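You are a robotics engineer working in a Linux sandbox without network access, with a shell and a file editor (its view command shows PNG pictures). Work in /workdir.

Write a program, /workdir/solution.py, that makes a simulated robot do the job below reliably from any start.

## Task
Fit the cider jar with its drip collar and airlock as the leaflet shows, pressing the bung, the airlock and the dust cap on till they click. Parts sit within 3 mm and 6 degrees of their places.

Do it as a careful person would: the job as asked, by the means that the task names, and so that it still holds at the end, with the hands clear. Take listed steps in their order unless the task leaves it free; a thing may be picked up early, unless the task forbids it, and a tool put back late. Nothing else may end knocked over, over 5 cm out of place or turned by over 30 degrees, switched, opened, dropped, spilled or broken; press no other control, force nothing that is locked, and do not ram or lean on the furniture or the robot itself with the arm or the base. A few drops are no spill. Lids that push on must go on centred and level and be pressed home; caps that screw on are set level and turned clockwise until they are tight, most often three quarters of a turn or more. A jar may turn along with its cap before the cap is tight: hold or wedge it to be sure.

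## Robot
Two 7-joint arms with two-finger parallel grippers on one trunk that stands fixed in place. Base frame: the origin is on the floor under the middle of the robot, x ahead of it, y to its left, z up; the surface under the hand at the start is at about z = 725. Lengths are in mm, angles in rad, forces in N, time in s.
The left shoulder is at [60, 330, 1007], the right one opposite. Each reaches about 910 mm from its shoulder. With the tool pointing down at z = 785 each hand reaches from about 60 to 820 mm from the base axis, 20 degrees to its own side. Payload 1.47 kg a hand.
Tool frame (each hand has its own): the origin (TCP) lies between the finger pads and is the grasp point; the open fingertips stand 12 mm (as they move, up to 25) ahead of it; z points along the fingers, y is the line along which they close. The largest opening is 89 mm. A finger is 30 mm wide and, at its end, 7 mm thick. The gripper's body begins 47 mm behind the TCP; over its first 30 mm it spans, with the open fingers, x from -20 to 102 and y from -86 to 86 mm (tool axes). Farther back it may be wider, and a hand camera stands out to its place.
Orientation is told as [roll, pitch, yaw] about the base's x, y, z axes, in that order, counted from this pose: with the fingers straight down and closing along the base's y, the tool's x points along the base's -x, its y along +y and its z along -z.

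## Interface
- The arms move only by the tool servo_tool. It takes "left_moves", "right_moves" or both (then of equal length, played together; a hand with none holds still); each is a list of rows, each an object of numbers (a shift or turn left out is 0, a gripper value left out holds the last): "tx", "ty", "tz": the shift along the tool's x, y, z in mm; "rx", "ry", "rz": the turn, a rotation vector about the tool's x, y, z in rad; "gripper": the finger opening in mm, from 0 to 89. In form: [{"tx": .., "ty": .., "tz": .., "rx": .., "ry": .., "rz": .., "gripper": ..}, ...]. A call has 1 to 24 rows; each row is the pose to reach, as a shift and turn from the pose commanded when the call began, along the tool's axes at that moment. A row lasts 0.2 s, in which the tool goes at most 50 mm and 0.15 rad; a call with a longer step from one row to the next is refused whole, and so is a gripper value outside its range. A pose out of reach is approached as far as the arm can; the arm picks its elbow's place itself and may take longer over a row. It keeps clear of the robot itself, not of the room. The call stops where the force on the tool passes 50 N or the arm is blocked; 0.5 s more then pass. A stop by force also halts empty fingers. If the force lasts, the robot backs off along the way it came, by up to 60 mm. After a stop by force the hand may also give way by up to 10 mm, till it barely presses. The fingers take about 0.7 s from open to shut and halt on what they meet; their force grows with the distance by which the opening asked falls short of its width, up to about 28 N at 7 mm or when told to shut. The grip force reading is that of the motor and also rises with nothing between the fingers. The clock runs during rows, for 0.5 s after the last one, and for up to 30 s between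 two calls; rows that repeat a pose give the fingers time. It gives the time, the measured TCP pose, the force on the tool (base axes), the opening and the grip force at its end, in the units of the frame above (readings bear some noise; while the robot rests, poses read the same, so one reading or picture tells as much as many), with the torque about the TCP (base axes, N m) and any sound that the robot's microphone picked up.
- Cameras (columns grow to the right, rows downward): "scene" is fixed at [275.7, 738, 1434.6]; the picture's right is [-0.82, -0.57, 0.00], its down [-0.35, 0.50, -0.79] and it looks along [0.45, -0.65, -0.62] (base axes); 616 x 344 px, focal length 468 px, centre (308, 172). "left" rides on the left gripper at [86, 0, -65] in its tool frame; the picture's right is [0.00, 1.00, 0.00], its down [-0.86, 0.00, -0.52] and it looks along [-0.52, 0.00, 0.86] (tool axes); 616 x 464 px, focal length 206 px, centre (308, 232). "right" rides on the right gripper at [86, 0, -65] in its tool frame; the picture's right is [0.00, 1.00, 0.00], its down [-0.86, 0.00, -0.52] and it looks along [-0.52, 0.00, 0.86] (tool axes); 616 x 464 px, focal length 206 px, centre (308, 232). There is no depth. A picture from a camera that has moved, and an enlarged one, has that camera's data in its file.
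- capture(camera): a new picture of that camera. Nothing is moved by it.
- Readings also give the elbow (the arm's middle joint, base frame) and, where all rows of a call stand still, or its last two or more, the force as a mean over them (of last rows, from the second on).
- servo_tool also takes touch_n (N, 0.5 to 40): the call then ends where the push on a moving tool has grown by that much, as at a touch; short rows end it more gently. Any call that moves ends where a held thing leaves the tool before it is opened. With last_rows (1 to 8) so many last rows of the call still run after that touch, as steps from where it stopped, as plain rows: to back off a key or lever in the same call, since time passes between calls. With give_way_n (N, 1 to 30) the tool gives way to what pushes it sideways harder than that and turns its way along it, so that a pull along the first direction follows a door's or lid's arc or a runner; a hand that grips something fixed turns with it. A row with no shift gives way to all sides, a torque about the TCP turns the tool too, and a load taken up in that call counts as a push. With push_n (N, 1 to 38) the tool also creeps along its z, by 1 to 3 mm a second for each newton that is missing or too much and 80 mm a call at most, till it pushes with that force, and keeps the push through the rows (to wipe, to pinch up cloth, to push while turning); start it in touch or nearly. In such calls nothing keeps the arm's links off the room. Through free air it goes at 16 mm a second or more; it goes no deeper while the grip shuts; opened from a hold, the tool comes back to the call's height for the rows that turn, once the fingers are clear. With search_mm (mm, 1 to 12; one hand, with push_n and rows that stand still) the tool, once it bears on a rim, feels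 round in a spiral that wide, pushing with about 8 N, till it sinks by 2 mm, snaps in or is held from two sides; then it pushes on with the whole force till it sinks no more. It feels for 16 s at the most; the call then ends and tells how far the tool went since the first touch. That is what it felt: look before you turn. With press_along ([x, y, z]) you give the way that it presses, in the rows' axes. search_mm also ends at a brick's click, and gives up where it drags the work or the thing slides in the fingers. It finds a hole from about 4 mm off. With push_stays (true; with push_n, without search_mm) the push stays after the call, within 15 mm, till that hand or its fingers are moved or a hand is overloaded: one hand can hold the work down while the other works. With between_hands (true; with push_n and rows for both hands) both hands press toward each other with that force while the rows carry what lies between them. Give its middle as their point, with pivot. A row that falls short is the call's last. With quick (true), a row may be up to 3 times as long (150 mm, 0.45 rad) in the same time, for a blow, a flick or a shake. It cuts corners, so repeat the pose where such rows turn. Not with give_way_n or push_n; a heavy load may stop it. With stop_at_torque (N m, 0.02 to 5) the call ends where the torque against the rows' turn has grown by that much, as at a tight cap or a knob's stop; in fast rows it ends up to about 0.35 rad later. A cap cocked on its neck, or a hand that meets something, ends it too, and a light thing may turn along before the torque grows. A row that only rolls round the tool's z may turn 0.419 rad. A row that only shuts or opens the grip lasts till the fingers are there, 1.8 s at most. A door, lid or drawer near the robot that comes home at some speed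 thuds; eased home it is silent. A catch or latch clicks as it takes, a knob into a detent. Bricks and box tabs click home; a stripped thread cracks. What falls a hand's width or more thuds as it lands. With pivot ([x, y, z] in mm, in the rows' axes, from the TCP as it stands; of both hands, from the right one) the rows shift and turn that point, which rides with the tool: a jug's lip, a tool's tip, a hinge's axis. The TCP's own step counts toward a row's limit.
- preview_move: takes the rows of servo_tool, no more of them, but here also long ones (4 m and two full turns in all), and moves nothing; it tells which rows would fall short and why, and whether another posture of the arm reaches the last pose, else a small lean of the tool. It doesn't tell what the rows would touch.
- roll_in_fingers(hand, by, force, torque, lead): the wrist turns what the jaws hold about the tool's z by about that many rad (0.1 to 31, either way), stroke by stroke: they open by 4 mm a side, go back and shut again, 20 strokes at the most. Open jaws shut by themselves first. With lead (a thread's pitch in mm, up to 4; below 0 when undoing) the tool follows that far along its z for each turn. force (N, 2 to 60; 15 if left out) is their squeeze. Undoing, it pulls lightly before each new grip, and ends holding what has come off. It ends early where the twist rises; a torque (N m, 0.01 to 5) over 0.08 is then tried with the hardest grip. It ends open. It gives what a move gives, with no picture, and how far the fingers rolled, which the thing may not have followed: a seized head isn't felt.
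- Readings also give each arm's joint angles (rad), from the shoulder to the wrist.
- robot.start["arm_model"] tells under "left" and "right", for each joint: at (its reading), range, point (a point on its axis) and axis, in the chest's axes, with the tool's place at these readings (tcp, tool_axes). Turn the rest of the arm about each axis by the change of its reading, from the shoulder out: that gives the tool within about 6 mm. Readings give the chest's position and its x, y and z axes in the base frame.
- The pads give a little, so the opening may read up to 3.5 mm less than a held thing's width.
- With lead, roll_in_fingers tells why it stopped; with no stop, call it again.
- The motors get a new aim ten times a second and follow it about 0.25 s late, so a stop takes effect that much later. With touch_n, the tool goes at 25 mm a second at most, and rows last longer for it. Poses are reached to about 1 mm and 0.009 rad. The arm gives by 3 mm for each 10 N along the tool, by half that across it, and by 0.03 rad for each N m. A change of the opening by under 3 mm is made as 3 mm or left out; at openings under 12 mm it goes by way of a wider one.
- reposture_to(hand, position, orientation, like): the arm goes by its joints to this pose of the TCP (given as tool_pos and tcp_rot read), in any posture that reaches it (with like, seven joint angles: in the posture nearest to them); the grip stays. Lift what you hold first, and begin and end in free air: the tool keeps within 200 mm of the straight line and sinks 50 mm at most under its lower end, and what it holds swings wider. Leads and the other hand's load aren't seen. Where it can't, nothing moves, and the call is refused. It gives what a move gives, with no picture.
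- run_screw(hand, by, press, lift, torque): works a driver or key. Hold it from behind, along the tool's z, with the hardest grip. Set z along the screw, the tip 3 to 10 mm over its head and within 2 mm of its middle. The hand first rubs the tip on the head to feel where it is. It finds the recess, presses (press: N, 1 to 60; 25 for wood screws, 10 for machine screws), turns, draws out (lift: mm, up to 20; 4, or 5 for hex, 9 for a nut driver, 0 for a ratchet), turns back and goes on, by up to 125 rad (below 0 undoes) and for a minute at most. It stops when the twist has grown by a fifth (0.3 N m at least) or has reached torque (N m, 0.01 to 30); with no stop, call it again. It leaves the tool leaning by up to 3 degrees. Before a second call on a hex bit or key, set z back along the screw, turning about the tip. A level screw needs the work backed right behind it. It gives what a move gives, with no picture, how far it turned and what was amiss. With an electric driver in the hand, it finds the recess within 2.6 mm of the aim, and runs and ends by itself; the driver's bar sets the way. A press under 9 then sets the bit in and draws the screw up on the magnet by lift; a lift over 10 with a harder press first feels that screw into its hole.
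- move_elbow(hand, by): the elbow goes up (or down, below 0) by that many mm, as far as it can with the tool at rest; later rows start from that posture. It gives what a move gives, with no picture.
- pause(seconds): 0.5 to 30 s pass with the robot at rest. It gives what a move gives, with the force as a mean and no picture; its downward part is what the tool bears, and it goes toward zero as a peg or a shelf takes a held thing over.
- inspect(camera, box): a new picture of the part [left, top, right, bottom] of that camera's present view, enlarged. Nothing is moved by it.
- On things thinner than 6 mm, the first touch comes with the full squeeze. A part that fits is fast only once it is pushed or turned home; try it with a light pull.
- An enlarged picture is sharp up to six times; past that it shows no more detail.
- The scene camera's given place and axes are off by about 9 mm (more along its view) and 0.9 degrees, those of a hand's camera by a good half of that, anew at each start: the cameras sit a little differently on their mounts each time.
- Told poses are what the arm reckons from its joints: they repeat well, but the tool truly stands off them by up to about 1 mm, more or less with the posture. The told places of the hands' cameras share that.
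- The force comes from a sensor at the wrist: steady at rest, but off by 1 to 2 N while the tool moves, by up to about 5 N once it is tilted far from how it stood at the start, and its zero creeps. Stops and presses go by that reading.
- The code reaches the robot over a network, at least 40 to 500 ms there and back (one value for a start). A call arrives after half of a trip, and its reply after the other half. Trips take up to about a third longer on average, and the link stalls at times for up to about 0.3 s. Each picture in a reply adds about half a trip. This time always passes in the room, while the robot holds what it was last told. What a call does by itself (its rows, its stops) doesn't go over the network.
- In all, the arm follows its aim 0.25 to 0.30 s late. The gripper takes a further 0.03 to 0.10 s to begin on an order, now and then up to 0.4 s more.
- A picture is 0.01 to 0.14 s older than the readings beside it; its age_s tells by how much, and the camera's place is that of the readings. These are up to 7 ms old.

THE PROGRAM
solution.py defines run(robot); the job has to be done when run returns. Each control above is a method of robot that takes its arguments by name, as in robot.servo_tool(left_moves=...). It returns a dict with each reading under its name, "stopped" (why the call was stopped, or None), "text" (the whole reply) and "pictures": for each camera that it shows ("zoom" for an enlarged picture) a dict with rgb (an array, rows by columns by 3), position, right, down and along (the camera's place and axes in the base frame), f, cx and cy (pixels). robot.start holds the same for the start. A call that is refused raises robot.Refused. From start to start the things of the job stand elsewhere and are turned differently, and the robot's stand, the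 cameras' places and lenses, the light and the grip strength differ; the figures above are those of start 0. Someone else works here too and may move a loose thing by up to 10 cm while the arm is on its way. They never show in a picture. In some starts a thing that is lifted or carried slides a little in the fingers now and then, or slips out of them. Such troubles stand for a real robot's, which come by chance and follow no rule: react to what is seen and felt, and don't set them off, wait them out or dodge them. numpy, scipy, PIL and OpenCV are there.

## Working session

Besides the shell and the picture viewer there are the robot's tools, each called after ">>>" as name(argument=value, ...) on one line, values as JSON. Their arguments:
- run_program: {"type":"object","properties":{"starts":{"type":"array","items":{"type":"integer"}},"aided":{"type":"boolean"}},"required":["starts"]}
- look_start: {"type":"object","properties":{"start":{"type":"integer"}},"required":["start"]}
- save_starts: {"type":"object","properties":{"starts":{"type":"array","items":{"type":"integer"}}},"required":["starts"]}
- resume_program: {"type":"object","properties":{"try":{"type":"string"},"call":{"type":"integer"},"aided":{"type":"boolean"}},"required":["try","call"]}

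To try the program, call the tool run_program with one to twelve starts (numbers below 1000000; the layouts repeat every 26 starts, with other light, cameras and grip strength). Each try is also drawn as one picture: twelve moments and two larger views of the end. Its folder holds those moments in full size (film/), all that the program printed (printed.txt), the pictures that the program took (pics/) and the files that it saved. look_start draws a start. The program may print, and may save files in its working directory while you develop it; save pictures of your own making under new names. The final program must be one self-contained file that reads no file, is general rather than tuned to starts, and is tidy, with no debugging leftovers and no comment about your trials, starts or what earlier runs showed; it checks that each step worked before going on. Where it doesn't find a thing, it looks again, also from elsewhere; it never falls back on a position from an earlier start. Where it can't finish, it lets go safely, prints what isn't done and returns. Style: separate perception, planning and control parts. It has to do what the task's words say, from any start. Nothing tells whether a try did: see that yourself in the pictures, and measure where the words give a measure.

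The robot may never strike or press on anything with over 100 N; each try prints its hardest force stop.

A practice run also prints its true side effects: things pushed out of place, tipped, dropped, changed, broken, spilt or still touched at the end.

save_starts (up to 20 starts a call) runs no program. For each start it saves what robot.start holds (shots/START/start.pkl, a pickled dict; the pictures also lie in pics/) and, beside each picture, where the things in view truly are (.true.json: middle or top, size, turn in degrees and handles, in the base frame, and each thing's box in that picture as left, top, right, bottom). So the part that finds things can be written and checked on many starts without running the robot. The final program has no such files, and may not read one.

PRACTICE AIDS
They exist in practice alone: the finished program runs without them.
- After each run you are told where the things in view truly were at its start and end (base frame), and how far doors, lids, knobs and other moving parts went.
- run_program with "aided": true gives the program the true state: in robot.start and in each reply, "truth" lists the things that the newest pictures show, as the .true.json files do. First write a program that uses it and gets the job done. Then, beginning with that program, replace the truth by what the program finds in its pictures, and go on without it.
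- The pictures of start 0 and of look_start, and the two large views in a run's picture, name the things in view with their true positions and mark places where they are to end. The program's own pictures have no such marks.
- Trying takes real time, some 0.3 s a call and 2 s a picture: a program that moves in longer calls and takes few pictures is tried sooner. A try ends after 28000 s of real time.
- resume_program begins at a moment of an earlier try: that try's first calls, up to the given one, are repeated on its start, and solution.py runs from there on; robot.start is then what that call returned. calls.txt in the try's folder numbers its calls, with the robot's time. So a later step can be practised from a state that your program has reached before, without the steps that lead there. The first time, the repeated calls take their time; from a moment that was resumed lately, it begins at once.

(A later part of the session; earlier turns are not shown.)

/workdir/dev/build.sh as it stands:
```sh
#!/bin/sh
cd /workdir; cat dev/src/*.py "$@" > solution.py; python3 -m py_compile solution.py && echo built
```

>>> run_program(starts=[1052,1053,1054,1055,1056,1057,1058,1059,1060,1061,1062,1063])

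```text
start 1052: the program ran to its end; ended at 410 s after 251 calls; force stops 0; side effects: none; picture: runs/056_start1052/film.png
truly, at the start (base frame, mm): cider jar middle [534.0, 156.0, 807.0], turned -23.0 degrees; drip collar middle [611.0, 311.0, 733.0], turned -3.0 degrees; float middle [770.0, 257.0, 745.0], turned 16.0 degrees; bung middle [650.0, 535.0, 742.0], turned -131.0 degrees; airlock middle [793.0, 159.0, 743.0], turned -109.0 degrees; dust cap middle [622.0, -148.0, 732.0], turned 89.0 degrees
truly, at the end (base frame, mm): cider jar middle [534.0, 156.0, 807.0], turned -23.0 degrees; drip collar middle [535.0, 156.0, 871.0], turned -37.0 degrees; float middle [534.0, 156.0, 932.0], turned 4.0 degrees; bung middle [534.0, 156.0, 892.0], turned -165.0 degrees; airlock middle [534.0, 156.0, 922.0], turned -145.0 degrees; dust cap middle [534.0, 156.0, 960.0], turned 112.0 degrees
All parts are fitted.

start 1053: the program ran to its end; ended at 386 s after 241 calls; force stops 0; side effects: none; picture: runs/056_start1053/film.png
truly, at the start (base frame, mm): cider jar middle [529.0, 352.0, 807.0], turned 45.0 degrees; drip collar middle [705.0, 281.0, 733.0], turned -113.0 degrees; float middle [761.0, 29.0, 745.0], turned -105.0 degrees; bung middle [620.0, 166.0, 742.0], turned -69.0 degrees; airlock middle [679.0, 130.0, 743.0], turned -90.0 degrees; dust cap middle [524.0, -317.0, 732.0], turned -77.0 degrees; airlock holder middle [690.0, -90.0, 739.0], turned -90.0 degrees
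truly, at the end (base frame, mm): cider jar middle [529.0, 352.0, 807.0], turned 45.0 degrees; drip collar middle [530.0, 352.0, 871.0], turned -100.0 degrees; float middle [530.0, 352.0, 929.0], turned -82.0 degrees; bung middle [529.0, 352.0, 889.0], turned -47.0 degrees; airlock middle [529.0, 352.0, 918.0], turned 167.0 degrees; dust cap middle [529.0, 352.0, 956.0], turned -20.0 degrees
All parts are fitted.

start 1054: the program ran to its end; ended at 331 s after 247 calls; force stops 0; side effects: none; picture: runs/056_start1054/film.png
truly, at the start (base frame, mm): cider jar middle [476.0, 131.0, 807.0], turned 151.0 degrees; drip collar middle [481.0, 299.0, 733.0], turned 105.0 degrees; float middle [676.0, 48.0, 745.0], turned -24.0 degrees; bung middle [504.0, 443.0, 742.0], turned 8.0 degrees; airlock middle [553.0, -151.0, 743.0], turned -110.0 degrees; dust cap middle [515.0, -43.0, 732.0], turned 53.0 degrees
truly, at the end (base frame, mm): cider jar middle [476.0, 131.0, 807.0], turned 151.0 degrees; drip collar middle [476.0, 131.0, 871.0], turned 82.0 degrees; float middle [476.0, 130.0, 932.0], turned -13.0 degrees; bung middle [476.0, 131.0, 892.0], turned 8.0 degrees; airlock middle [476.0, 131.0, 922.0], turned -112.0 degrees; dust cap middle [476.0, 131.0, 960.0], turned 64.0 degrees
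All parts are fitted.

start 1055: the program ran to its end; ended at 359 s after 265 calls; force stops 0; side effects: none; picture: runs/056_start1055/film.png
truly, at the start (base frame, mm): cider jar middle [729.0, 155.0, 807.0], turned -16.0 degrees; drip collar middle [572.0, 176.0, 733.0], turned -95.0 degrees; float middle [544.0, 106.0, 745.0], turned 118.0 degrees; bung middle [832.0, -73.0, 742.0], turned 59.0 degrees; airlock middle [585.0, -115.0, 743.0], turned 83.0 degrees; dust cap middle [606.0, -242.0, 732.0], turned -76.0 degrees
truly, at the end (base frame, mm): cider jar middle [729.0, 155.0, 807.0], turned -16.0 degrees; drip collar middle [729.0, 156.0, 871.0], turned -51.0 degrees; float middle [729.0, 155.0, 932.0], turned 125.0 degrees; bung middle [729.0, 155.0, 892.0], turned 93.0 degrees; airlock middle [729.0, 155.0, 922.0], turned 157.0 degrees; dust cap middle [729.0, 155.0, 960.0], turned -42.0 degrees
All parts are fitted.

start 1056: the program ran to its end; ended at 355 s after 260 calls; force stops 0; side effects: none; picture: runs/056_start1056/film.png
truly, at the start (base frame, mm): cider jar middle [720.0, 137.0, 807.0], turned 165.0 degrees; drip collar middle [613.0, 407.0, 733.0], turned 127.0 degrees; float middle [640.0, -14.0, 745.0], turned 21.0 degrees; bung middle [860.0, -50.0, 742.0], turned 145.0 degrees; airlock middle [649.0, -140.0, 743.0], turned -140.0 degrees; dust cap middle [603.0, -244.0, 732.0], turned -41.0 degrees
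truly, at the end (base frame, mm): cider jar middle [720.0, 137.0, 807.0], turned 165.0 degrees; drip collar middle [720.0, 137.0, 871.0], turned 93.0 degrees; float middle [720.0, 136.0, 932.0], turned 33.0 degrees; bung middle [720.0, 137.0, 892.0], turned 156.0 degrees; airlock middle [720.0, 137.0, 922.0], turned -147.0 degrees; dust cap middle [720.0, 137.0, 960.0], turned -7.0 degrees
All parts are fitted.

start 1057: the program ran to its end; ended at 407 s after 308 calls; force stops 0; side effects: none; picture: runs/056_start1057/film.png
truly, at the start (base frame, mm): cider jar middle [528.0, -9.0, 807.0], turned -152.0 degrees; drip collar middle [712.0, 320.0, 733.0], turned -63.0 degrees; float middle [838.0, 41.0, 745.0], turned 142.0 degrees; bung middle [633.0, 268.0, 742.0], turned 69.0 degrees; airlock middle [713.0, 57.0, 743.0], turned -68.0 degrees; dust cap middle [630.0, -219.0, 732.0], turned 101.0 degrees; airlock holder middle [740.0, -90.0, 739.0], turned -90.0 degrees
truly, at the end (base frame, mm): cider jar middle [528.0, -9.0, 807.0], turned -152.0 degrees; drip collar middle [527.0, -9.0, 871.0], turned -101.0 degrees; float middle [528.0, -9.0, 932.0], turned 133.0 degrees; bung middle [528.0, -9.0, 892.0], turned 36.0 degrees; airlock middle [528.0, -9.0, 922.0], turned 145.0 degrees; dust cap middle [528.0, -9.0, 960.0], turned 134.0 degrees
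drip collar: it is not where it was
All parts are fitted.

start 1058: the program ran to its end; ended at 331 s after 253 calls; force stops 0; side effects: none; picture: runs/056_start1058/film.png
truly, at the start (base frame, mm): cider jar middle [608.0, 20.0, 807.0], turned -172.0 degrees; drip collar middle [538.0, 212.0, 733.0], turned -180.0 degrees; float middle [793.0, -9.0, 745.0], turned -90.0 degrees; bung middle [609.0, 280.0, 742.0], turned -152.0 degrees; airlock middle [495.0, -191.0, 743.0], turned -179.0 degrees; dust cap middle [623.0, -367.0, 732.0], turned 162.0 degrees
truly, at the end (base frame, mm): cider jar middle [608.0, 20.0, 807.0], turned -172.0 degrees; drip collar middle [609.0, 21.0, 871.0], turned 156.0 degrees; float middle [608.0, 22.0, 932.0], turned -82.0 degrees; bung middle [608.0, 20.0, 892.0], turned -163.0 degrees; airlock middle [608.0, 20.0, 922.0], turned -157.0 degrees; dust cap middle [608.0, 20.0, 960.0], turned -164.0 degrees
All parts are fitted.

start 1059: the program ran to its end; ended at 447 s after 291 calls; force stops 0; side effects: none; picture: runs/056_start1059/film.png
truly, at the start (base frame, mm): cider jar middle [601.0, 282.0, 807.0], turned -44.0 degrees; drip collar middle [675.0, 51.0, 733.0], turned -148.0 degrees; float middle [716.0, -386.0, 745.0], turned -113.0 degrees; bung middle [508.0, 97.0, 742.0], turned 135.0 degrees; airlock middle [514.0, -196.0, 743.0], turned 143.0 degrees; dust cap middle [619.0, -140.0, 732.0], turned -149.0 degrees; airlock holder middle [690.0, -240.0, 739.0], turned -90.0 degrees
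truly, at the end (base frame, mm): cider jar middle [600.0, 282.0, 807.0], turned -44.0 degrees; drip collar middle [600.0, 282.0, 871.0], turned -125.0 degrees; float middle [600.0, 282.0, 932.0], turned -70.0 degrees; bung middle [600.0, 282.0, 892.0], turned 145.0 degrees; airlock middle [600.0, 282.0, 922.0], turned -136.0 degrees; dust cap middle [600.0, 282.0, 960.0], turned -106.0 degrees
All parts are fitted.

start 1060: the program ran to its end; ended at 404 s after 262 calls; force stops 0; side effects: none; picture: runs/056_start1060/film.png
truly, at the start (base frame, mm): cider jar middle [723.0, 385.0, 807.0], turned -161.0 degrees; drip collar middle [477.0, 387.0, 733.0], turned 151.0 degrees; float middle [589.0, -118.0, 745.0], turned 20.0 degrees; bung middle [599.0, 176.0, 742.0], turned -52.0 degrees; airlock middle [449.0, -104.0, 743.0], turned -26.0 degrees; dust cap middle [592.0, -237.0, 732.0], turned 66.0 degrees
truly, at the end (base frame, mm): cider jar middle [723.0, 385.0, 807.0], turned -161.0 degrees; drip collar middle [724.0, 386.0, 871.0], turned 151.0 degrees; float middle [724.0, 385.0, 932.0], turned 76.0 degrees; bung middle [723.0, 385.0, 892.0], turned -29.0 degrees; airlock middle [723.0, 385.0, 922.0], turned -179.0 degrees; dust cap middle [723.0, 385.0, 960.0], turned 111.0 degrees
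All parts are fitted.

start 1061: the program ran to its end; ended at 363 s after 246 calls; force stops 0; side effects: none; picture: runs/056_start1061/film.png
truly, at the start (base frame, mm): cider jar middle [514.0, -17.0, 807.0], turned -158.0 degrees; drip collar middle [682.0, 333.0, 733.0], turned -103.0 degrees; float middle [737.0, -56.0, 745.0], turned 47.0 degrees; bung middle [543.0, 244.0, 742.0], turned 51.0 degrees; airlock middle [470.0, -344.0, 743.0], turned 32.0 degrees; dust cap middle [581.0, -171.0, 732.0], turned 76.0 degrees; airlock holder middle [690.0, -190.0, 739.0], turned -90.0 degrees
truly, at the end (base frame, mm): cider jar middle [514.0, -17.0, 807.0], turned -158.0 degrees; drip collar middle [515.0, -17.0, 871.0], turned -148.0 degrees; float middle [515.0, -17.0, 932.0], turned 59.0 degrees; bung middle [514.0, -17.0, 892.0], turned 18.0 degrees; airlock middle [514.0, -17.0, 922.0], turned -145.0 degrees; dust cap middle [514.0, -17.0, 960.0], turned 88.0 degrees
All parts are fitted.

start 1062: the program ran to its end; ended at 514 s after 320 calls; force stops 0; side effects: none; picture: runs/056_start1062/film.png
truly, at the start (base frame, mm): cider jar middle [522.0, 83.0, 807.0], turned -107.0 degrees; drip collar middle [634.0, 339.0, 733.0], turned -73.0 degrees; float middle [744.0, 15.0, 745.0], turned 145.0 degrees; bung middle [603.0, 248.0, 742.0], turned -81.0 degrees; airlock middle [588.0, -172.0, 743.0], turned 4.0 degrees; dust cap middle [607.0, -55.0, 732.0], turned -107.0 degrees; airlock holder middle [690.0, -90.0, 739.0], turned -90.0 degrees
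truly, at the end (base frame, mm): cider jar middle [522.0, 83.0, 807.0], turned -107.0 degrees; drip collar middle [522.0, 83.0, 871.0], turned -96.0 degrees; float middle [522.0, 84.0, 932.0], turned 167.0 degrees; bung middle [522.0, 83.0, 892.0], turned -79.0 degrees; airlock middle [522.0, 83.0, 922.0], turned 158.0 degrees; dust cap middle [522.0, 83.0, 960.0], turned -50.0 degrees
bung: it is not where it was
All parts are fitted.

start 1063: the program ran to its end; ended at 366 s after 245 calls; force stops 0; side effects: none; picture: runs/056_start1063/film.png
truly, at the start (base frame, mm): cider jar middle [580.0, 165.0, 807.0], turned 82.0 degrees; drip collar middle [694.0, 541.0, 733.0], turned 60.0 degrees; float middle [588.0, -137.0, 745.0], turned -123.0 degrees; bung middle [495.0, 362.0, 742.0], turned -14.0 degrees; airlock middle [615.0, 7.0, 743.0], turned 35.0 degrees; dust cap middle [790.0, -92.0, 732.0], turned 0.0 degrees
truly, at the end (base frame, mm): cider jar middle [580.0, 165.0, 807.0], turned 82.0 degrees; drip collar middle [580.0, 164.0, 871.0], turned 14.0 degrees; float middle [579.0, 166.0, 932.0], turned -100.0 degrees; bung middle [580.0, 165.0, 892.0], turned -25.0 degrees; airlock middle [580.0, 165.0, 922.0], turned 158.0 degrees; dust cap middle [580.0, 165.0, 960.0], turned 34.0 degrees
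All parts are fitted.
```

```bash
cd /workdir; ls runs/056_start1053; cut -c1-220 runs/056_start1053/calls.txt | sed -n '70,250p' | cut -c1-150
```

```text
calls.txt
film
film.png
pics
printed.txt
solution.py
70 110.4 s servo_tool
71 111.6 s servo_tool
72 113.7 s servo_tool
73 114.0 s inspect
74 117.0 s reposture_to
75 118.6 s reposture_to
76 118.9 s inspect
77 123.2 s servo_tool
78 125.1 s reposture_to
79 125.4 s inspect
80 129.7 s servo_tool
81 130.0 s inspect
82 131.7 s servo_tool
83 133.7 s servo_tool
84 136.0 s servo_tool
85 136.2 s inspect
86 138.4 s reposture_to
87 139.6 s reposture_to
88 139.9 s inspect
89 140.4 s inspect
90 144.2 s servo_tool
91 144.5 s inspect
92 146.6 s servo_tool
93 146.9 s inspect
94 148.9 s servo_tool
95 150.3 s servo_tool
96 153.3 s servo_tool
97 154.7 s servo_tool
98 156.2 s servo_tool
99 157.7 s servo_tool
100 159.1 s servo_tool
101 160.6 s servo_tool
102 162.0 s servo_tool
103 163.4 s servo_tool
104 164.9 s servo_tool
105 166.3 s servo_tool
106 167.8 s servo_tool
107 169.2 s servo_tool
108 170.7 s servo_tool
109 172.1 s servo_tool
110 173.8 s servo_tool
111 175.8 s servo_tool
112 176.1 s inspect
113 178.0 s reposture_to
114 179.5 s reposture_to
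115 179.9 s inspect
116 182.7 s servo_tool
117 184.3 s reposture_to
118 185.9 s reposture_to
119 186.2 s inspect
120 190.5 s servo_tool
121 190.8 s inspect
122 192.5 s servo_tool
123 194.5 s servo_tool
124 196.7 s servo_tool
125 197.0 s inspect
126 199.2 s reposture_to
127 201.0 s reposture_to
128 202.8 s reposture_to
129 204.0 s reposture_to
130 204.3 s inspect
131 204.9 s inspect
132 207.1 s servo_tool
133 207.4 s inspect
134 209.5 s servo_tool
135 209.8 s inspect
136 211.8 s servo_tool
137 213.2 s servo_tool
138 217.9 s servo_tool
139 219.4 s servo_tool
140 220.8 s servo_tool
141 222.3 s servo_tool
142 223.7 s servo_tool
143 225.1 s servo_tool
144 226.6 s servo_tool
145 228.0 s servo_tool
146 229.5 s servo_tool
147 231.1 s servo_tool
148 233.2 s servo_tool
149 233.6 s inspect
150 235.2 s reposture_to
151 237.1 s reposture_to
152 239.5 s reposture_to
153 241.2 s reposture_to
154 241.5 s inspect
155 244.9 s servo_tool
156 246.5 s reposture_to
157 246.8 s inspect
158 251.1 s servo_tool
159 251.4 s inspect
160 253.1 s servo_tool
161 254.9 s servo_tool
162 257.1 s servo_tool
163 257.4 s inspect
164 259.6 s reposture_to
165 262.1 s reposture_to
166 262.4 s inspect
167 263.0 s inspect
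168 265.7 s servo_tool
169 266.0 s inspect
170 267.8 s servo_tool
171 268.1 s inspect
172 270.2 s servo_tool
173 271.6 s servo_tool
174 275.7 s servo_tool
175 277.2 s servo_tool
176 278.5 s servo_tool
177 280.6 s servo_tool
178 280.9 s inspect
179 281.6 s inspect
180 283.5 s reposture_to
181 285.0 s reposture_to
182 286.9 s reposture_to
183 287.2 s inspect
184 291.6 s reposture_to
185 292.9 s servo_tool
186 294.6 s reposture_to
187 296.4 s reposture_to
188 299.0 s reposture_to
189 299.3 s inspect
190 304.7 s servo_tool
191 305.0 s inspect
192 306.8 s servo_tool
193 308.0 s servo_tool
194 310.3 s servo_tool
195 310.6 s inspect
196 314.0 s reposture_to
197 315.9 s reposture_to
198 316.2 s inspect
199 316.7 s inspect
200 320.3 s servo_tool
201 320.6 s inspect
202 322.7 s servo_tool
203 323.0 s inspect
204 325.1 s servo_tool
205 326.5 s servo_tool
206 328.9 s servo_tool
207 330.2 s servo_tool
208 332.2 s servo_tool
209 332.6 s inspect
210 335.0 s reposture_to
211 336.6 s reposture_to
212 337.6 s servo_tool
213 340.1 s reposture_to
214 341.9 s reposture_to
215 344.4 s reposture_to
216 344.7 s inspect
217 347.0 s servo_tool
218 349.3 s servo_tool
219 350.9 s servo_tool
220 352.4 s servo_tool
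221 354.8 s servo_tool
222 356.3 s servo_tool
223 357.8 s servo_tool
224 359.2 s servo_tool
225 360.7 s servo_tool
226 362.1 s servo_tool
227 363.5 s servo_tool
228 365.0 s servo_tool
229 366.5 s servo_tool
230 367.9 s servo_tool
231 369.3 s servo_tool
232 370.8 s servo_tool
233 372.3 s servo_tool
234 373.7 s servo_tool
235 375.2 s servo_tool
236 377.1 s servo_tool
237 378.7 s servo_tool
238 379.1 s inspect
239 381.3 s reposture_to
240 383.9 s reposture_to
241 385.8 s reposture_to
```

View /workdir/runs/056_start1053/film.png

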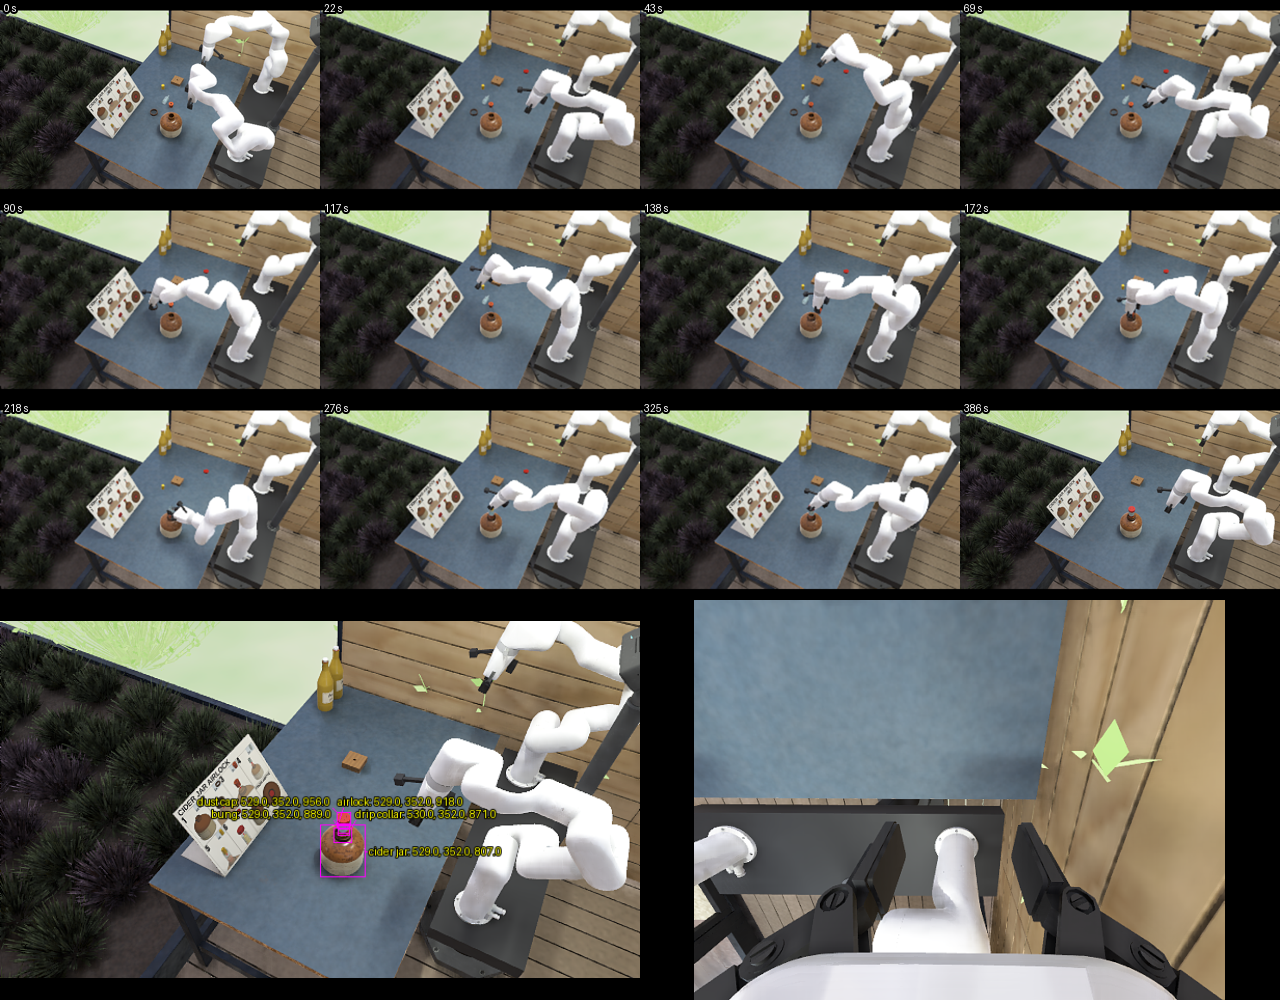

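```bash
cd /workdir; cp solution.py dev/clean_v2.py; dev/build.sh dev/rec.py
```

```text
built
```

>>> run_program(starts=[1053], aided=true)

```text
start 1053: the program ran to its end; ended at 557 s after 337 calls; force stops 0; side effects: none; picture: runs/057_start1053/film.png
truly, at the start (base frame, mm): cider jar middle [529.0, 352.0, 807.0], turned 45.0 degrees; drip collar middle [705.0, 281.0, 733.0], turned -113.0 degrees; float middle [761.0, 29.0, 745.0], turned -105.0 degrees; bung middle [620.0, 166.0, 742.0], turned -69.0 degrees; airlock middle [679.0, 130.0, 743.0], turned -90.0 degrees; dust cap middle [524.0, -317.0, 732.0], turned -77.0 degrees; airlock holder middle [690.0, -90.0, 739.0], turned -90.0 degrees
truly, at the end (base frame, mm): cider jar middle [529.0, 352.0, 807.0], turned 45.0 degrees; drip collar middle [530.0, 352.0, 871.0], turned -100.0 degrees; float middle [530.0, 352.0, 932.0], turned -81.0 degrees; bung middle [529.0, 352.0, 892.0], turned -46.0 degrees; airlock middle [529.0, 352.0, 922.0], turned 27.0 degrees; dust cap middle [529.0, 352.0, 960.0], turned -21.0 degrees
airlock: it is not where it was
airlock: it left the fingers
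All parts are fitted.
```

```bash
cd /workdir; sed -n '/lower left/,$p' runs/057_start1053/trace.txt | cut -c1-170 | grep -v "grip left"
```

```text
 69 lower left  t=111 real 170
 70       nudge [0. 0. 0.]  at [533.66 353.87 919.93] F [ 0.06  0.15 -0.21]
 71     <<  stopped in row 18 (left hand): the force on the tool changed
 73 find_on_jar drip collar left t=120 real 188
 74     recognise_on_jar drip collar [530.69 352.84 870.95] [-0.01  0.    1.  ] sup 0.79 n 274 ev 92  ERR [ 0.69 -0.16 -0.05] 0.2s
 74 find_on_table bung t=120 real 191
 77     recognise_part bung [622.58 166.94 742.  ] [0. 0. 1.] sup 0.90 n 166 ev 75  ERR [2.58 0.94 0.  ] 1.1s
 77 fetch bung t=126 real 200
 79 pick left  t=132 real 211
 80     refit_resting bung [621.25 166.48 742.95] [0. 0. 1.] sup 0.89 n 165 ev 73  ERR [1.25 0.48 0.95] 0.1s
 82     refit_resting bung [620.77 166.81 742.72] [0. 0. 1.] sup 0.82 n 166 ev 62  ERR [0.77 0.81 0.72] 0.1s
 86     fit_in_hand bung [619.94 166.8  811.25] [ 0. -0.  1.] sup 0.86 n 158 ev 64 shift [-1.05  0.27  1.25] turn 0.3 ERR [-0.06  0.8   0.25] 0.1s
 86 deliver left t=143 real 229
 89     fit_in_hand bung [481.41 352.97 928.99] [0. 0. 1.] sup 0.83 n 157 ev 60 shift [ 0.04 -0.02 -0.09] turn 0.1 ERR [-0.59  0.97 -0.01] 0.2s
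 89 insert left  t=148 real 240
 90     fit_upright cider jar [529.92 352.95 808.06] [0. 0. 1.] sup 0.87 n 269 ev 113  ERR [0.92 0.95 1.06] 0.2s
 92     fit_in_hand bung [530.47 352.66 919.68] [-0.01 -0.    1.  ] sup 0.79 n 160 ev 55 shift [ 0.72  0.01 -0.77] turn 0.3 ERR [0.47 0.66 0.68] 0.1s
 92     fit_upright cider jar [530.12 352.99 808.05] [0. 0. 1.] sup 0.86 n 186 ev 77  ERR [1.12 0.99 1.05] 0.1s
 94     fit_in_hand bung [529.97 353.07 914.01] [0.   0.01 1.  ] sup 0.80 n 159 ev 55 shift [ 0.08  0.   -0.04] turn 0.1 ERR [-0.03  0.07  1.01] 0.2s
 94     fit_upright cider jar [529.94 352.84 808.21] [0. 0. 1.] sup 0.86 n 185 ev 76  ERR [0.94 0.84 1.21] 0.1s
 95 lower left  t=158 real 259
 96       nudge [0. 0. 0.]  at [530.39 352.48 937.69] F [ 0.08  0.06 -0.21]
 97     <<  stopped in row 10 (left hand): the force on the tool changed
 98       nudge [-0.22 -0.01 -1.5 ] [ 0.7 -2.2  4. ] at [530.79 352.98 921.59] F [-0.57  0.06  2.53]
 99       nudge [-0.35  0.   -1.5 ] [ 0.7 -2.2  3.9] at [530.99 352.97 921.49] F [-2.18  0.14  6.25]
100       nudge [-0.7   0.02 -1.5 ] [ 3.1  0.8 -0.9] at [530.69 352.77 921.49] F [-0.14 -0.47  6.94]
101       nudge [-0.26 -0.11 -1.5 ] [-0.5 -3.4 -1. ] at [530.78 352.87 921.5 ] F [-1.14 -0.41 10.14]
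102       nudge [-0.48 -0.1  -1.5 ] [-0.5 -4.6 -0.9] at [530.79 352.67 921.49] F [-0.16  0.09 10.98]
103       nudge [-0.26  0.01 -1.5 ] [-2.3 -2.8 -1. ] at [531.09 352.97 921.39] F [-2.41  0.27 14.48]
104       nudge [-0.75  0.05 -1.5 ] [ 1.9 -0.4 -0.4] at [530.89 352.87 921.39] F [-0.28 -0.67 15.  ]
105       nudge [-0.29 -0.16 -1.5 ] [ 0.1 -2.2  0.2] at [530.89 352.87 921.29] F [-1.57 -0.63 18.11]
106       nudge [-0.44 -0.14 -0.6 ] [ 0.1 -2.2  0.2] at [530.79 352.77 921.29] F [ 0.37 -0.05 17.72]
107       nudge [-0.14 -0.02 -1.5 ] [-1.1 -3.4  0.2] at [531.09 352.87 921.19] F [-0.97  0.03 20.62]
108       nudge [-0.3  0.  -0.6] [ 0.7  0.8 -0.3] at [531.09 352.87 921.19] F [-0.89 -0.04 20.68]
109     << snap 
109       nudge [-0.29 -0.01 -0.6 ] [ 0.7  0.8 -0.3] at [530.29 352.97 919.99] F [-0.06  0.79 20.87]
111 find_on_jar bung left t=184 real 304
112     recognise_on_jar bung [530.47 352.88 893.13] [-0.01  0.    1.  ] sup 0.83 n 145 ev 55  ERR [1.47 0.88 1.13] 0.2s
112 find_on_table airlock t=184 real 306
115     recognise_part airlock [681.03 130.67 743.5 ] [0. 1. 0.] sup 0.75 n 214 ev 64  ERR [2.03 0.67 0.5 ] 1.2s
115 fetch airlock t=188 real 312
118 pick left  t=196 real 319
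119     refit_resting airlock [679.58 130.24 744.13] [0.01 1.   0.  ] sup 0.82 n 261 ev 96  ERR [0.58 0.24 1.13] 0.2s
121     refit_resting airlock [676.   128.33 745.06] [0.04 1.   0.  ] sup 0.09 n 240 ev -87  ERR [68.   99.33  1.06] 0.1s
121 !!! airlock: it is not where it was
121 back_off t=200 real 328
122 look_round t=203 real 329
150     recognise_jar cider jar [530.94 352.69 807.5 ] [0. 0. 1.] sup 0.65 n 376 ev 75  ERR [1.94 0.69 0.5 ] 1.1s
150 find_on_table airlock t=243 real 393
153     recognise_part airlock [611.06  28.94 743.5 ] [0.7  0.72 0.  ] sup 0.68 n 246 ev 56  ERR [ 3.06 -0.06 -0.5 ] 1.7s
153 fetch airlock t=249 real 401
156       grip right 51.0 -> 50.7 0.1
159 pick right  t=264 real 416
160     refit_resting airlock [607.6   27.96 742.29] [ 0.7   0.72 -0.  ] sup 0.81 n 276 ev 100  ERR [-0.4  -1.04 -1.71] 0.2s
162     refit_resting airlock [607.84  27.81 742.59] [ 0.7   0.72 -0.  ] sup 0.84 n 250 ev 96  ERR [-0.16 -1.19 -1.41] 0.1s
164       grip right 28.0 -> 36.7 27.7
165     <<  stopped in row 7 (right hand): the held thing left the tool;
165 !!! airlock: it left the fingers
165 back_off t=275 real 433
166 look_round t=276 real 435
183       grip right 70.0 -> 70.0 0.1
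197     recognise_jar cider jar [531.95 353.56 807.5 ] [0. 0. 1.] sup 0.63 n 430 ev 76  ERR [2.95 1.56 0.5 ] 1.4s
197 find_on_table airlock t=325 real 504
202     recognise_part airlock [611.3 -19.5 743.5] [0.8  0.59 0.  ] sup 0.60 n 297 ev 46  ERR [ 1.3 -1.5 -0.5] 2.6s
202 fetch airlock t=336 real 517
203       grip right 51.0 -> 51.3 0.0
204 pick right  t=344 real 525
205     refit_resting airlock [609.82 -19.24 742.5 ] [0.8 0.6 0. ] sup 0.84 n 277 ev 109  ERR [-0.18 -1.24 -1.5 ] 0.2s
207     refit_resting airlock [609.56 -19.18 742.67] [0.8 0.6 0. ] sup 0.82 n 251 ev 93  ERR [-0.44 -1.18 -1.33] 0.2s
209       grip right 28.0 -> 36.7 27.7
211     fit_in_hand airlock [600.53  -8.67 811.5 ] [0.79 0.61 0.01] sup 0.77 n 199 ev 64 shift [-1.28 -0.57  0.01] turn 0.7 ERR [-0.47 -1.67 -0.5 ] 0.2s
211 deliver right t=355 real 539
217     fit_in_hand airlock [532.33 353.79 970.08] [-0.02 -0.03  1.  ] sup 0.87 n 198 ev 84 shift [-3.24 -0.05  1.19] turn 1.9 ERR [ 0.33 -1.21 -0.92] 0.2s
217 insert right  t=363 real 553
218     fit_upright bung [529.3  351.18 891.73] [0. 0. 1.] sup 0.87 n 246 ev 103  ERR [ 0.3  -0.82 -0.27] 0.2s
220     fit_in_hand airlock [528.98 351.32 962.01] [-0.   -0.01  1.  ] sup 0.86 n 198 ev 81 shift [-0.01  0.01  0.04] turn 0.0 ERR [-0.02 -0.68 -0.99] 0.2s
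220     fit_upright bung [529.36 351.19 891.26] [0. 0. 1.] sup 0.89 n 268 ev 118  ERR [ 0.36 -0.81 -0.74] 0.2s
222     fit_in_hand airlock [529.99 350.95 956.38] [0.   0.01 1.  ] sup 0.87 n 198 ev 82 shift [-0.05 -0.01  0.04] turn 0.0 ERR [-0.01 -1.05 -0.62] 0.2s
222     fit_upright bung [529.39 351.28 891.35] [0. 0. 1.] sup 0.88 n 255 ev 110  ERR [ 0.39 -0.72 -0.65] 0.2s
223 lower right  t=371 real 567
224       nudge [0. 0. 0.]  at [521.07 340.36 973.84] F [1.97 1.01 3.79]
226       nudge [-0.13 -0.19 -1.5 ] [ 1.8 -1.9  2.9] at [521.57 340.16 942.63] F [-0.43 -0.19  2.91]
227       nudge [-0.22 -0.23 -1.5 ] [ 1.2 -3.1  2.7] at [521.77 340.06 942.63] F [0.25 0.09 4.08]
228       nudge [-0.07 -0.17 -1.5 ] [-2.5 -0.7 -0.5] at [521.57 339.86 942.53] F [0.7  0.65 4.91]
229       nudge [ 0.03 -0.04 -1.5 ] [-2.5 -2.5 -0.3] at [521.56 339.67 942.53] F [0.54 0.51 6.47]
230       nudge [-0.01 -0.07 -1.5 ] [ 2.3 -5.  -1.6] at [521.67 339.86 942.53] F [0.65 0.64 7.88]
231       nudge [ 0.02 -0.04 -1.5 ] [-1.9 -3.1 -0.3] at [521.57 339.86 942.53] F [ 0.25 -0.07  9.01]
232       nudge [-0.07 -0.2  -1.5 ] [-1.9 -3.1 -0.4] at [521.46 339.96 942.43] F [-0.07 -0.45 10.22]
233       nudge [-0.14 -0.28 -1.5 ] [ 3.5 -2.5 -0.4] at [521.47 340.06 942.43] F [-0.14 -0.79 11.23]
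234       nudge [-0.16 -0.36 -1.5 ] [-1.9 -2.5  0.7] at [521.57 339.76 942.43] F [ 1.77  1.98 11.54]
235       nudge [ 0.26  0.25 -1.5 ] [-0.7 -3.2 -0.7] at [521.66 339.96 942.43] F [ 0.01  0.34 13.55]
236       nudge [-0.05  0.   -0.6 ] [ 3.5 -0.7 -0. ] at [521.87 339.76 942.43] F [-0.42 -0.31 14.62]
237       nudge [-0.14 -0.14 -0.6 ] [-2.5 -2.  -1.5] at [521.56 339.76 942.43] F [ 1.04  1.56 14.44]
238       nudge [ 0.18  0.27 -0.6 ] [ 3.5 -1.9  0.1] at [521.57 340.16 942.44] F [-0.4  -1.26 15.57]
239       nudge [-0.14 -0.35 -0.6 ] [-2.4 -0.7  3. ] at [521.87 339.96 942.33] F [ 0.27 -0.09 15.78]
240       nudge [ 0.01 -0.09 -0.6 ] [-1.9 -0.8 -1.2] at [521.46 339.86 942.33] F [ 0.54  0.65 16.26]
241       nudge [ 0.07  0.07 -0.6 ] [ 3.5 -2.5  0.3] at [521.87 340.06 942.34] F [-0.37 -0.3  17.04]
242       nudge [-0.13 -0.14 -0.6 ] [-3.1  0.5  0.4] at [521.67 339.86 942.33] F [ 0.56  0.5  16.99]
243       nudge [ 0.07  0.04 -0.6 ] [-1.3 -0.7  0.9] at [521.66 339.96 942.33] F [ 0.72  0.95 17.64]
244       nudge [ 0.11  0.13 -0.6 ] [ 3.5 -0.7  0.2] at [521.66 339.86 942.33] F [ 0.57  1.07 17.61]
245     << snap 
245       nudge [ 0.07  0.16 -0.6 ] [ 2.3 -0.7  0.2] at [521.77 339.96 941.13] F [ 0.61  0.77 18.11]
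246       grip right 51.0 -> 50.3 0.0
247 find_on_jar airlock right t=410 real 628
248     recognise_on_jar airlock [529.35 351.17 920.63] [0.   0.01 1.  ] sup 0.86 n 245 ev 100  ERR [ 0.35 -0.83 -1.37] 0.3s
248 find_on_table float t=410 real 630
255     recognise_part float [763.18  29.58 745.  ] [0. 0. 1.] sup 0.90 n 150 ev 67  ERR [2.18 0.58 0.  ] 1.5s
255 fetch float t=423 real 648
257 pick left  t=429 real 657
258     refit_resting float [762.28  29.46 746.05] [ 0. -0.  1.] sup 0.86 n 149 ev 61  ERR [1.28 0.46 1.05] 0.1s
258     refit_resting float [762.33  29.43 745.15] [-0.  0. -1.] sup 0.68 n 167 ev 39  ERR [1.33 0.43 0.15] 0.1s
260     refit_resting float [761.93  29.39 745.79] [ 0. -0.  1.] sup 0.89 n 148 ev 65  ERR [0.93 0.39 0.79] 0.1s
264     fit_in_hand float [762.21  29.02 816.17] [-0.01  0.    1.  ] sup 0.92 n 130 ev 60 shift [ 0.38 -0.01 -0.01] turn 0.5 ERR [1.21 0.02 0.17] 0.1s
264 deliver left t=440 real 676
267     fit_in_hand float [ 505.34  350.88 1007.32] [0. 0. 1.] sup 0.93 n 131 ev 62 shift [-0.07 -0.01 -0.03] turn 0.1 ERR [ 0.34 -0.12  0.32] 0.1s
267 insert left  t=445 real 685
268     fit_upright airlock [530.21 352.77 921.97] [0. 0. 1.] sup 0.81 n 205 ev 74  ERR [ 1.21  0.77 -0.03] 0.2s
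270     fit_in_hand float [530.27 353.17 995.08] [-0. -0.  1.] sup 0.90 n 130 ev 58 shift [ 0.03  0.01 -0.03] turn 0.1 ERR [0.27 0.17 0.08] 0.1s
270     fit_upright airlock [530.18 352.91 922.61] [0. 0. 1.] sup 0.69 n 173 ev 42  ERR [1.18 0.91 0.61] 0.1s
272     fit_in_hand float [530.47 352.77 991.14] [-0. -0.  1.] sup 0.91 n 130 ev 60 shift [-0.03  0.    0.03] turn 0.0 ERR [ 0.47 -0.23  0.14] 0.1s
272     fit_upright airlock [530.42 352.48 923.2 ] [0. 0. 1.] sup 0.70 n 167 ev 41  ERR [1.42 0.48 1.2 ] 0.1s
273 lower left  t=453 real 703
274       nudge [0. 0. 0.]  at [ 529.31  352.3  1025.69] F [ 0.35 -0.12  0.58]
278 find_on_jar float left t=464 real 714
279     recognise_on_jar float [530.76 352.26 931.88] [ 0. -0.  1.] sup 0.89 n 120 ev 53  ERR [ 0.76  0.26 -0.12] 0.2s
280     fit_upright airlock [530.2  352.59 922.02] [0. 0. 1.] sup 0.78 n 238 ev 80  ERR [1.2  0.59 0.02] 0.1s
280 find_on_table dust cap t=464 real 717
284     recognise_part dust cap [ 524.23 -319.04  732.  ] [0. 0. 1.] sup 0.85 n 174 ev 70  ERR [ 0.23 -2.04  0.  ] 1.1s
284 fetch dust cap t=470 real 726
285       grip right 58.0 -> 57.5 0.0
287 pick right  t=478 real 733
288     refit_resting dust cap [ 523.16 -318.45  731.05] [0. 0. 1.] sup 0.82 n 131 ev 49  ERR [-0.84 -1.45 -0.95] 0.1s
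288     refit_resting dust cap [ 523.18 -318.46  729.9 ] [-0.  0. -1.] sup 0.36 n 185 ev -17  ERR [-0.82 -1.46 -2.1 ] 0.1s
290     refit_resting dust cap [ 523.08 -318.57  731.05] [0. 0. 1.] sup 0.90 n 131 ev 59  ERR [-0.92 -1.57 -0.95] 0.1s
292       grip right 35.0 -> 43.9 23.0
294     fit_in_hand dust cap [ 523.15 -317.89  800.48] [0.07 0.01 1.  ] sup 0.83 n 122 ev 46 shift [ 0.24 -0.55  0.02] turn 4.2 ERR [-0.85 -0.89 -0.52] 0.1s
294 deliver right t=488 real 750
297     fit_in_hand dust cap [502.61 309.2  992.63] [-0.06 -0.09  0.99] sup 0.96 n 121 ev 62 shift [ 0.7  -0.09  0.75] turn 6.3 ERR [-0.39 -0.8  -1.37] 0.1s
297 insert right  t=494 real 761
298     fit_upright airlock [529.13 351.44 920.78] [0. 0. 1.] sup 0.84 n 205 ev 79  ERR [ 0.13 -0.56 -1.22] 0.2s
300     fit_in_hand dust cap [528.5  351.57 981.26] [-0.01  0.    1.  ] sup 0.93 n 121 ev 58 shift [-0.03  0.01  0.04] turn 0.1 ERR [-0.5  -1.43 -0.74] 0.1s
302     fit_in_hand dust cap [528.95 351.83 976.8 ] [-0. -0.  1.] sup 0.94 n 121 ev 59 shift [ 0.04  0.   -0.  ] turn 0.6 ERR [-0.05 -1.17 -1.2 ] 0.1s
303 lower right  t=504 real 782
304       nudge [0. 0. 0.]  at [525.91 347.05 996.92] F [-0.66 -1.2  -1.02]
306       grip right 58.0 -> 57.5 0.1
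307 find_on_jar dust cap right t=511 real 791
308     recognise_on_jar dust cap [529.33 351.42 959.96] [-0.01  0.01  1.  ] sup 0.84 n 131 ev 51  ERR [-0.67 -1.58 -1.04] 0.2s
308 press dust cap t=511 real 792
309       grip right 70.0 -> 69.7 0.1
312     fit_freely dust cap [529.36 351.33 960.55] [-0.01 -0.    1.  ] sup 0.80 n 175 ev 61  ERR [-0.64 -1.67 -0.45] 0.3s
313       grip right 0.0 -> 0.0 22.7
316       nudge [0. 0. 0.]  at [515.93 337.07 995.06] F [0.85 0.88 0.97]
317     <<  stopped in row 8 (right hand): the force on the tool changed
318       nudge [-0.13 -0.19 -1.5 ] [ 0.5 -1.5 -0.2] at [516.03 336.68 988.05] F [-0.19  0.01  2.74]
319       nudge [-0.17 -0.18 -1.5 ] [-0.7 -3.3  0.5] at [516.03 336.88 987.95] F [-0.29 -0.11  3.85]
320       nudge [-0.19 -0.21 -1.5 ] [ 0.8 -1.8  2.3] at [516.13 336.48 987.85] F [-0.38  0.61  4.57]
321       nudge [-0.21 -0.05 -1.5 ] [-1.8 -1.7  0.5] at [515.83 336.38 987.55] F [0.1  0.5  5.88]
322       nudge [-0.11 -0.08 -1.5 ] [-0.8 -4.4  0.9] at [516.03 336.68 987.56] F [-0.42 -0.17  7.03]
323       nudge [-0.14 -0.11 -0.6 ] [ 0.1 -0.4  0.2] at [515.83 336.28 987.45] F [0.15 0.86 7.45]
324       nudge [-0.02  0.11 -0.6 ] [-1.8 -1.7  0.5] at [515.73 336.18 987.45] F [-0.08  0.53  7.55]
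325       nudge [-0.07  0.04 -0.6 ] [-1.8 -1.7  0.5] at [515.93 336.48 987.45] F [-0.57 -0.48  8.54]
326       nudge [-0.18 -0.18 -0.6 ] [-1.3 -2.4  0.5] at [515.93 336.58 987.45] F [-0.38 -0.2   8.55]
327       nudge [-0.13 -0.12 -0.6 ] [-0.1 -2.7  0.2] at [515.62 336.37 987.26] F [0.3  0.44 8.85]
328       nudge [ 0.02  0.02 -0.6 ] [-1.2  2.7 -2.7] at [515.12 336.58 986.95] F [ 0.3  -0.56  9.25]
329       nudge [ 0.02 -0.2  -0.6 ] [ 3.3 -3.9 -0.3] at [515.33 336.37 987.06] F [-0.06 -0.07  9.96]
330     << snap 
330       nudge [-0.06 -0.09 -0.6 ] [-2.4  1.6 -2.1] at [515.63 336.27 986.66] F [0.57 0.89 9.65]
331       nudge [ 0.98  0.82 13.6 ] [ 7.2 21.4 -0.7] at [515.63 336.47 989.06] F [-0.23 -0.22  0.59]
333       grip right 70.0 -> 70.0 0.0
333 find_on_jar dust cap right t=551 real 850
334     recognise_on_jar dust cap [529.16 351.19 959.15] [-0.01 -0.    1.  ] sup 0.80 n 175 ev 60  ERR [ 0.16 -0.81 -0.85] 0.3s
334 finish t=551 real 852
337 !!! All parts are fitted.
```

```bash
cd /workdir; ls runs/056_start1053/pics | grep png | tr '\n' ' '; grep -nE "inspect|capture" runs/056_start1053/calls.txt | cut -d: -f2 | awk '{printf "%s ", $1}'; f=$(ls runs/056_start1053/pics/*zoom*.json | tail -1); cat $f; sed -n '/^class View/,/def project/p' dev/src/b_fit.py; grep -n "def taken_from" -A12 dev/src/b_fit.py
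```

```text
000_left.png 000_right.png 000_scene.png 014_zoom.png 016_zoom.png 021_zoom.png 024_zoom.png 027_left.png 031_left.png 033_left.png 037_left.png 042_right.png 046_right.png 048_right.png 052_right.png 057_zoom.png 060_zoom.png 065_zoom.png 067_zoom.png 073_zoom.png 078_zoom.png 079_zoom.png 081_zoom.png 084_zoom.png 091_zoom.png 095_zoom.png 099_zoom.png 101_zoom.png 106_zoom.png 110_zoom.png 111_zoom.png 113_zoom.png 116_zoom.png 138_zoom.png 141_zoom.png 146_zoom.png 148_zoom.png 153_zoom.png 159_zoom.png 160_zoom.png 162_zoom.png 164_zoom.png 180_zoom.png 185_zoom.png 189_zoom.png 191_zoom.png 195_zoom.png 199_zoom.png 200_zoom.png 202_zoom.png 204_zoom.png 212_zoom.png 213_zoom.png 217_zoom.png 224_zoom.png 226_zoom.png 231_zoom.png 234_zoom.png 235_zoom.png 237_zoom.png 239_zoom.png 246_zoom.png 254_zoom.png 277_zoom.png 11 13 17 19 22 25 27 30 34 37 39 42 46 49 52 54 58 62 63 65 67 73 76 79 81 85 88 89 91 93 112 115 119 121 125 130 131 133 135 149 154 157 159 163 166 167 169 171 178 179 183 189 191 195 198 199 201 203 209 216 238 {"position": [511.2, 291.4, 1129.4], "right": [0.8161, -0.5417, -0.2016], "down": [-0.5166, -0.5272, -0.6747], "along": [0.2592, 0.6548, -0.7101], "f": 664.8, "cx": 248.4, "cy": -22.6, "age_s": 0.043}class View:
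    """A picture from a hand camera, whose true pose in the tool frame is `mount`."""

    def __init__(self, picture, mount, opening):
        told = np.column_stack([picture[key] for key in CAMERA_KEYS])
        self.tool = pose(told[:, 3], told[:, :3]) @ inverse(CAMERA)
        self.frame = self.tool @ mount
        self.eye = self.frame[:3, 3]
        self.f = picture["f"]
        self.centre = np.array([picture["cx"], picture["cy"]]) - 0.5
        self.rgb = picture["rgb"]
        self.size = np.array(self.rgb.shape[1::-1])
        self.opening = opening

    def project(self, points):
8:def taken_from(picture, tool):
9-    """A hand camera's picture with the camera data that it would have at another tool pose."""
10-    return {**picture, **dict(zip(CAMERA_KEYS, (tool @ CAMERA)[:3].T))}
11-
12-
13-class View:
14-    """A picture from a hand camera, whose true pose in the tool frame is `mount`."""
15-
16-    def __init__(self, picture, mount, opening):
17-        told = np.column_stack([picture[key] for key in CAMERA_KEYS])
18-        self.tool = pose(told[:, 3], told[:, :3]) @ inverse(CAMERA)
19-        self.frame = self.tool @ mount
20-        self.eye = self.frame[:3, 3]
```

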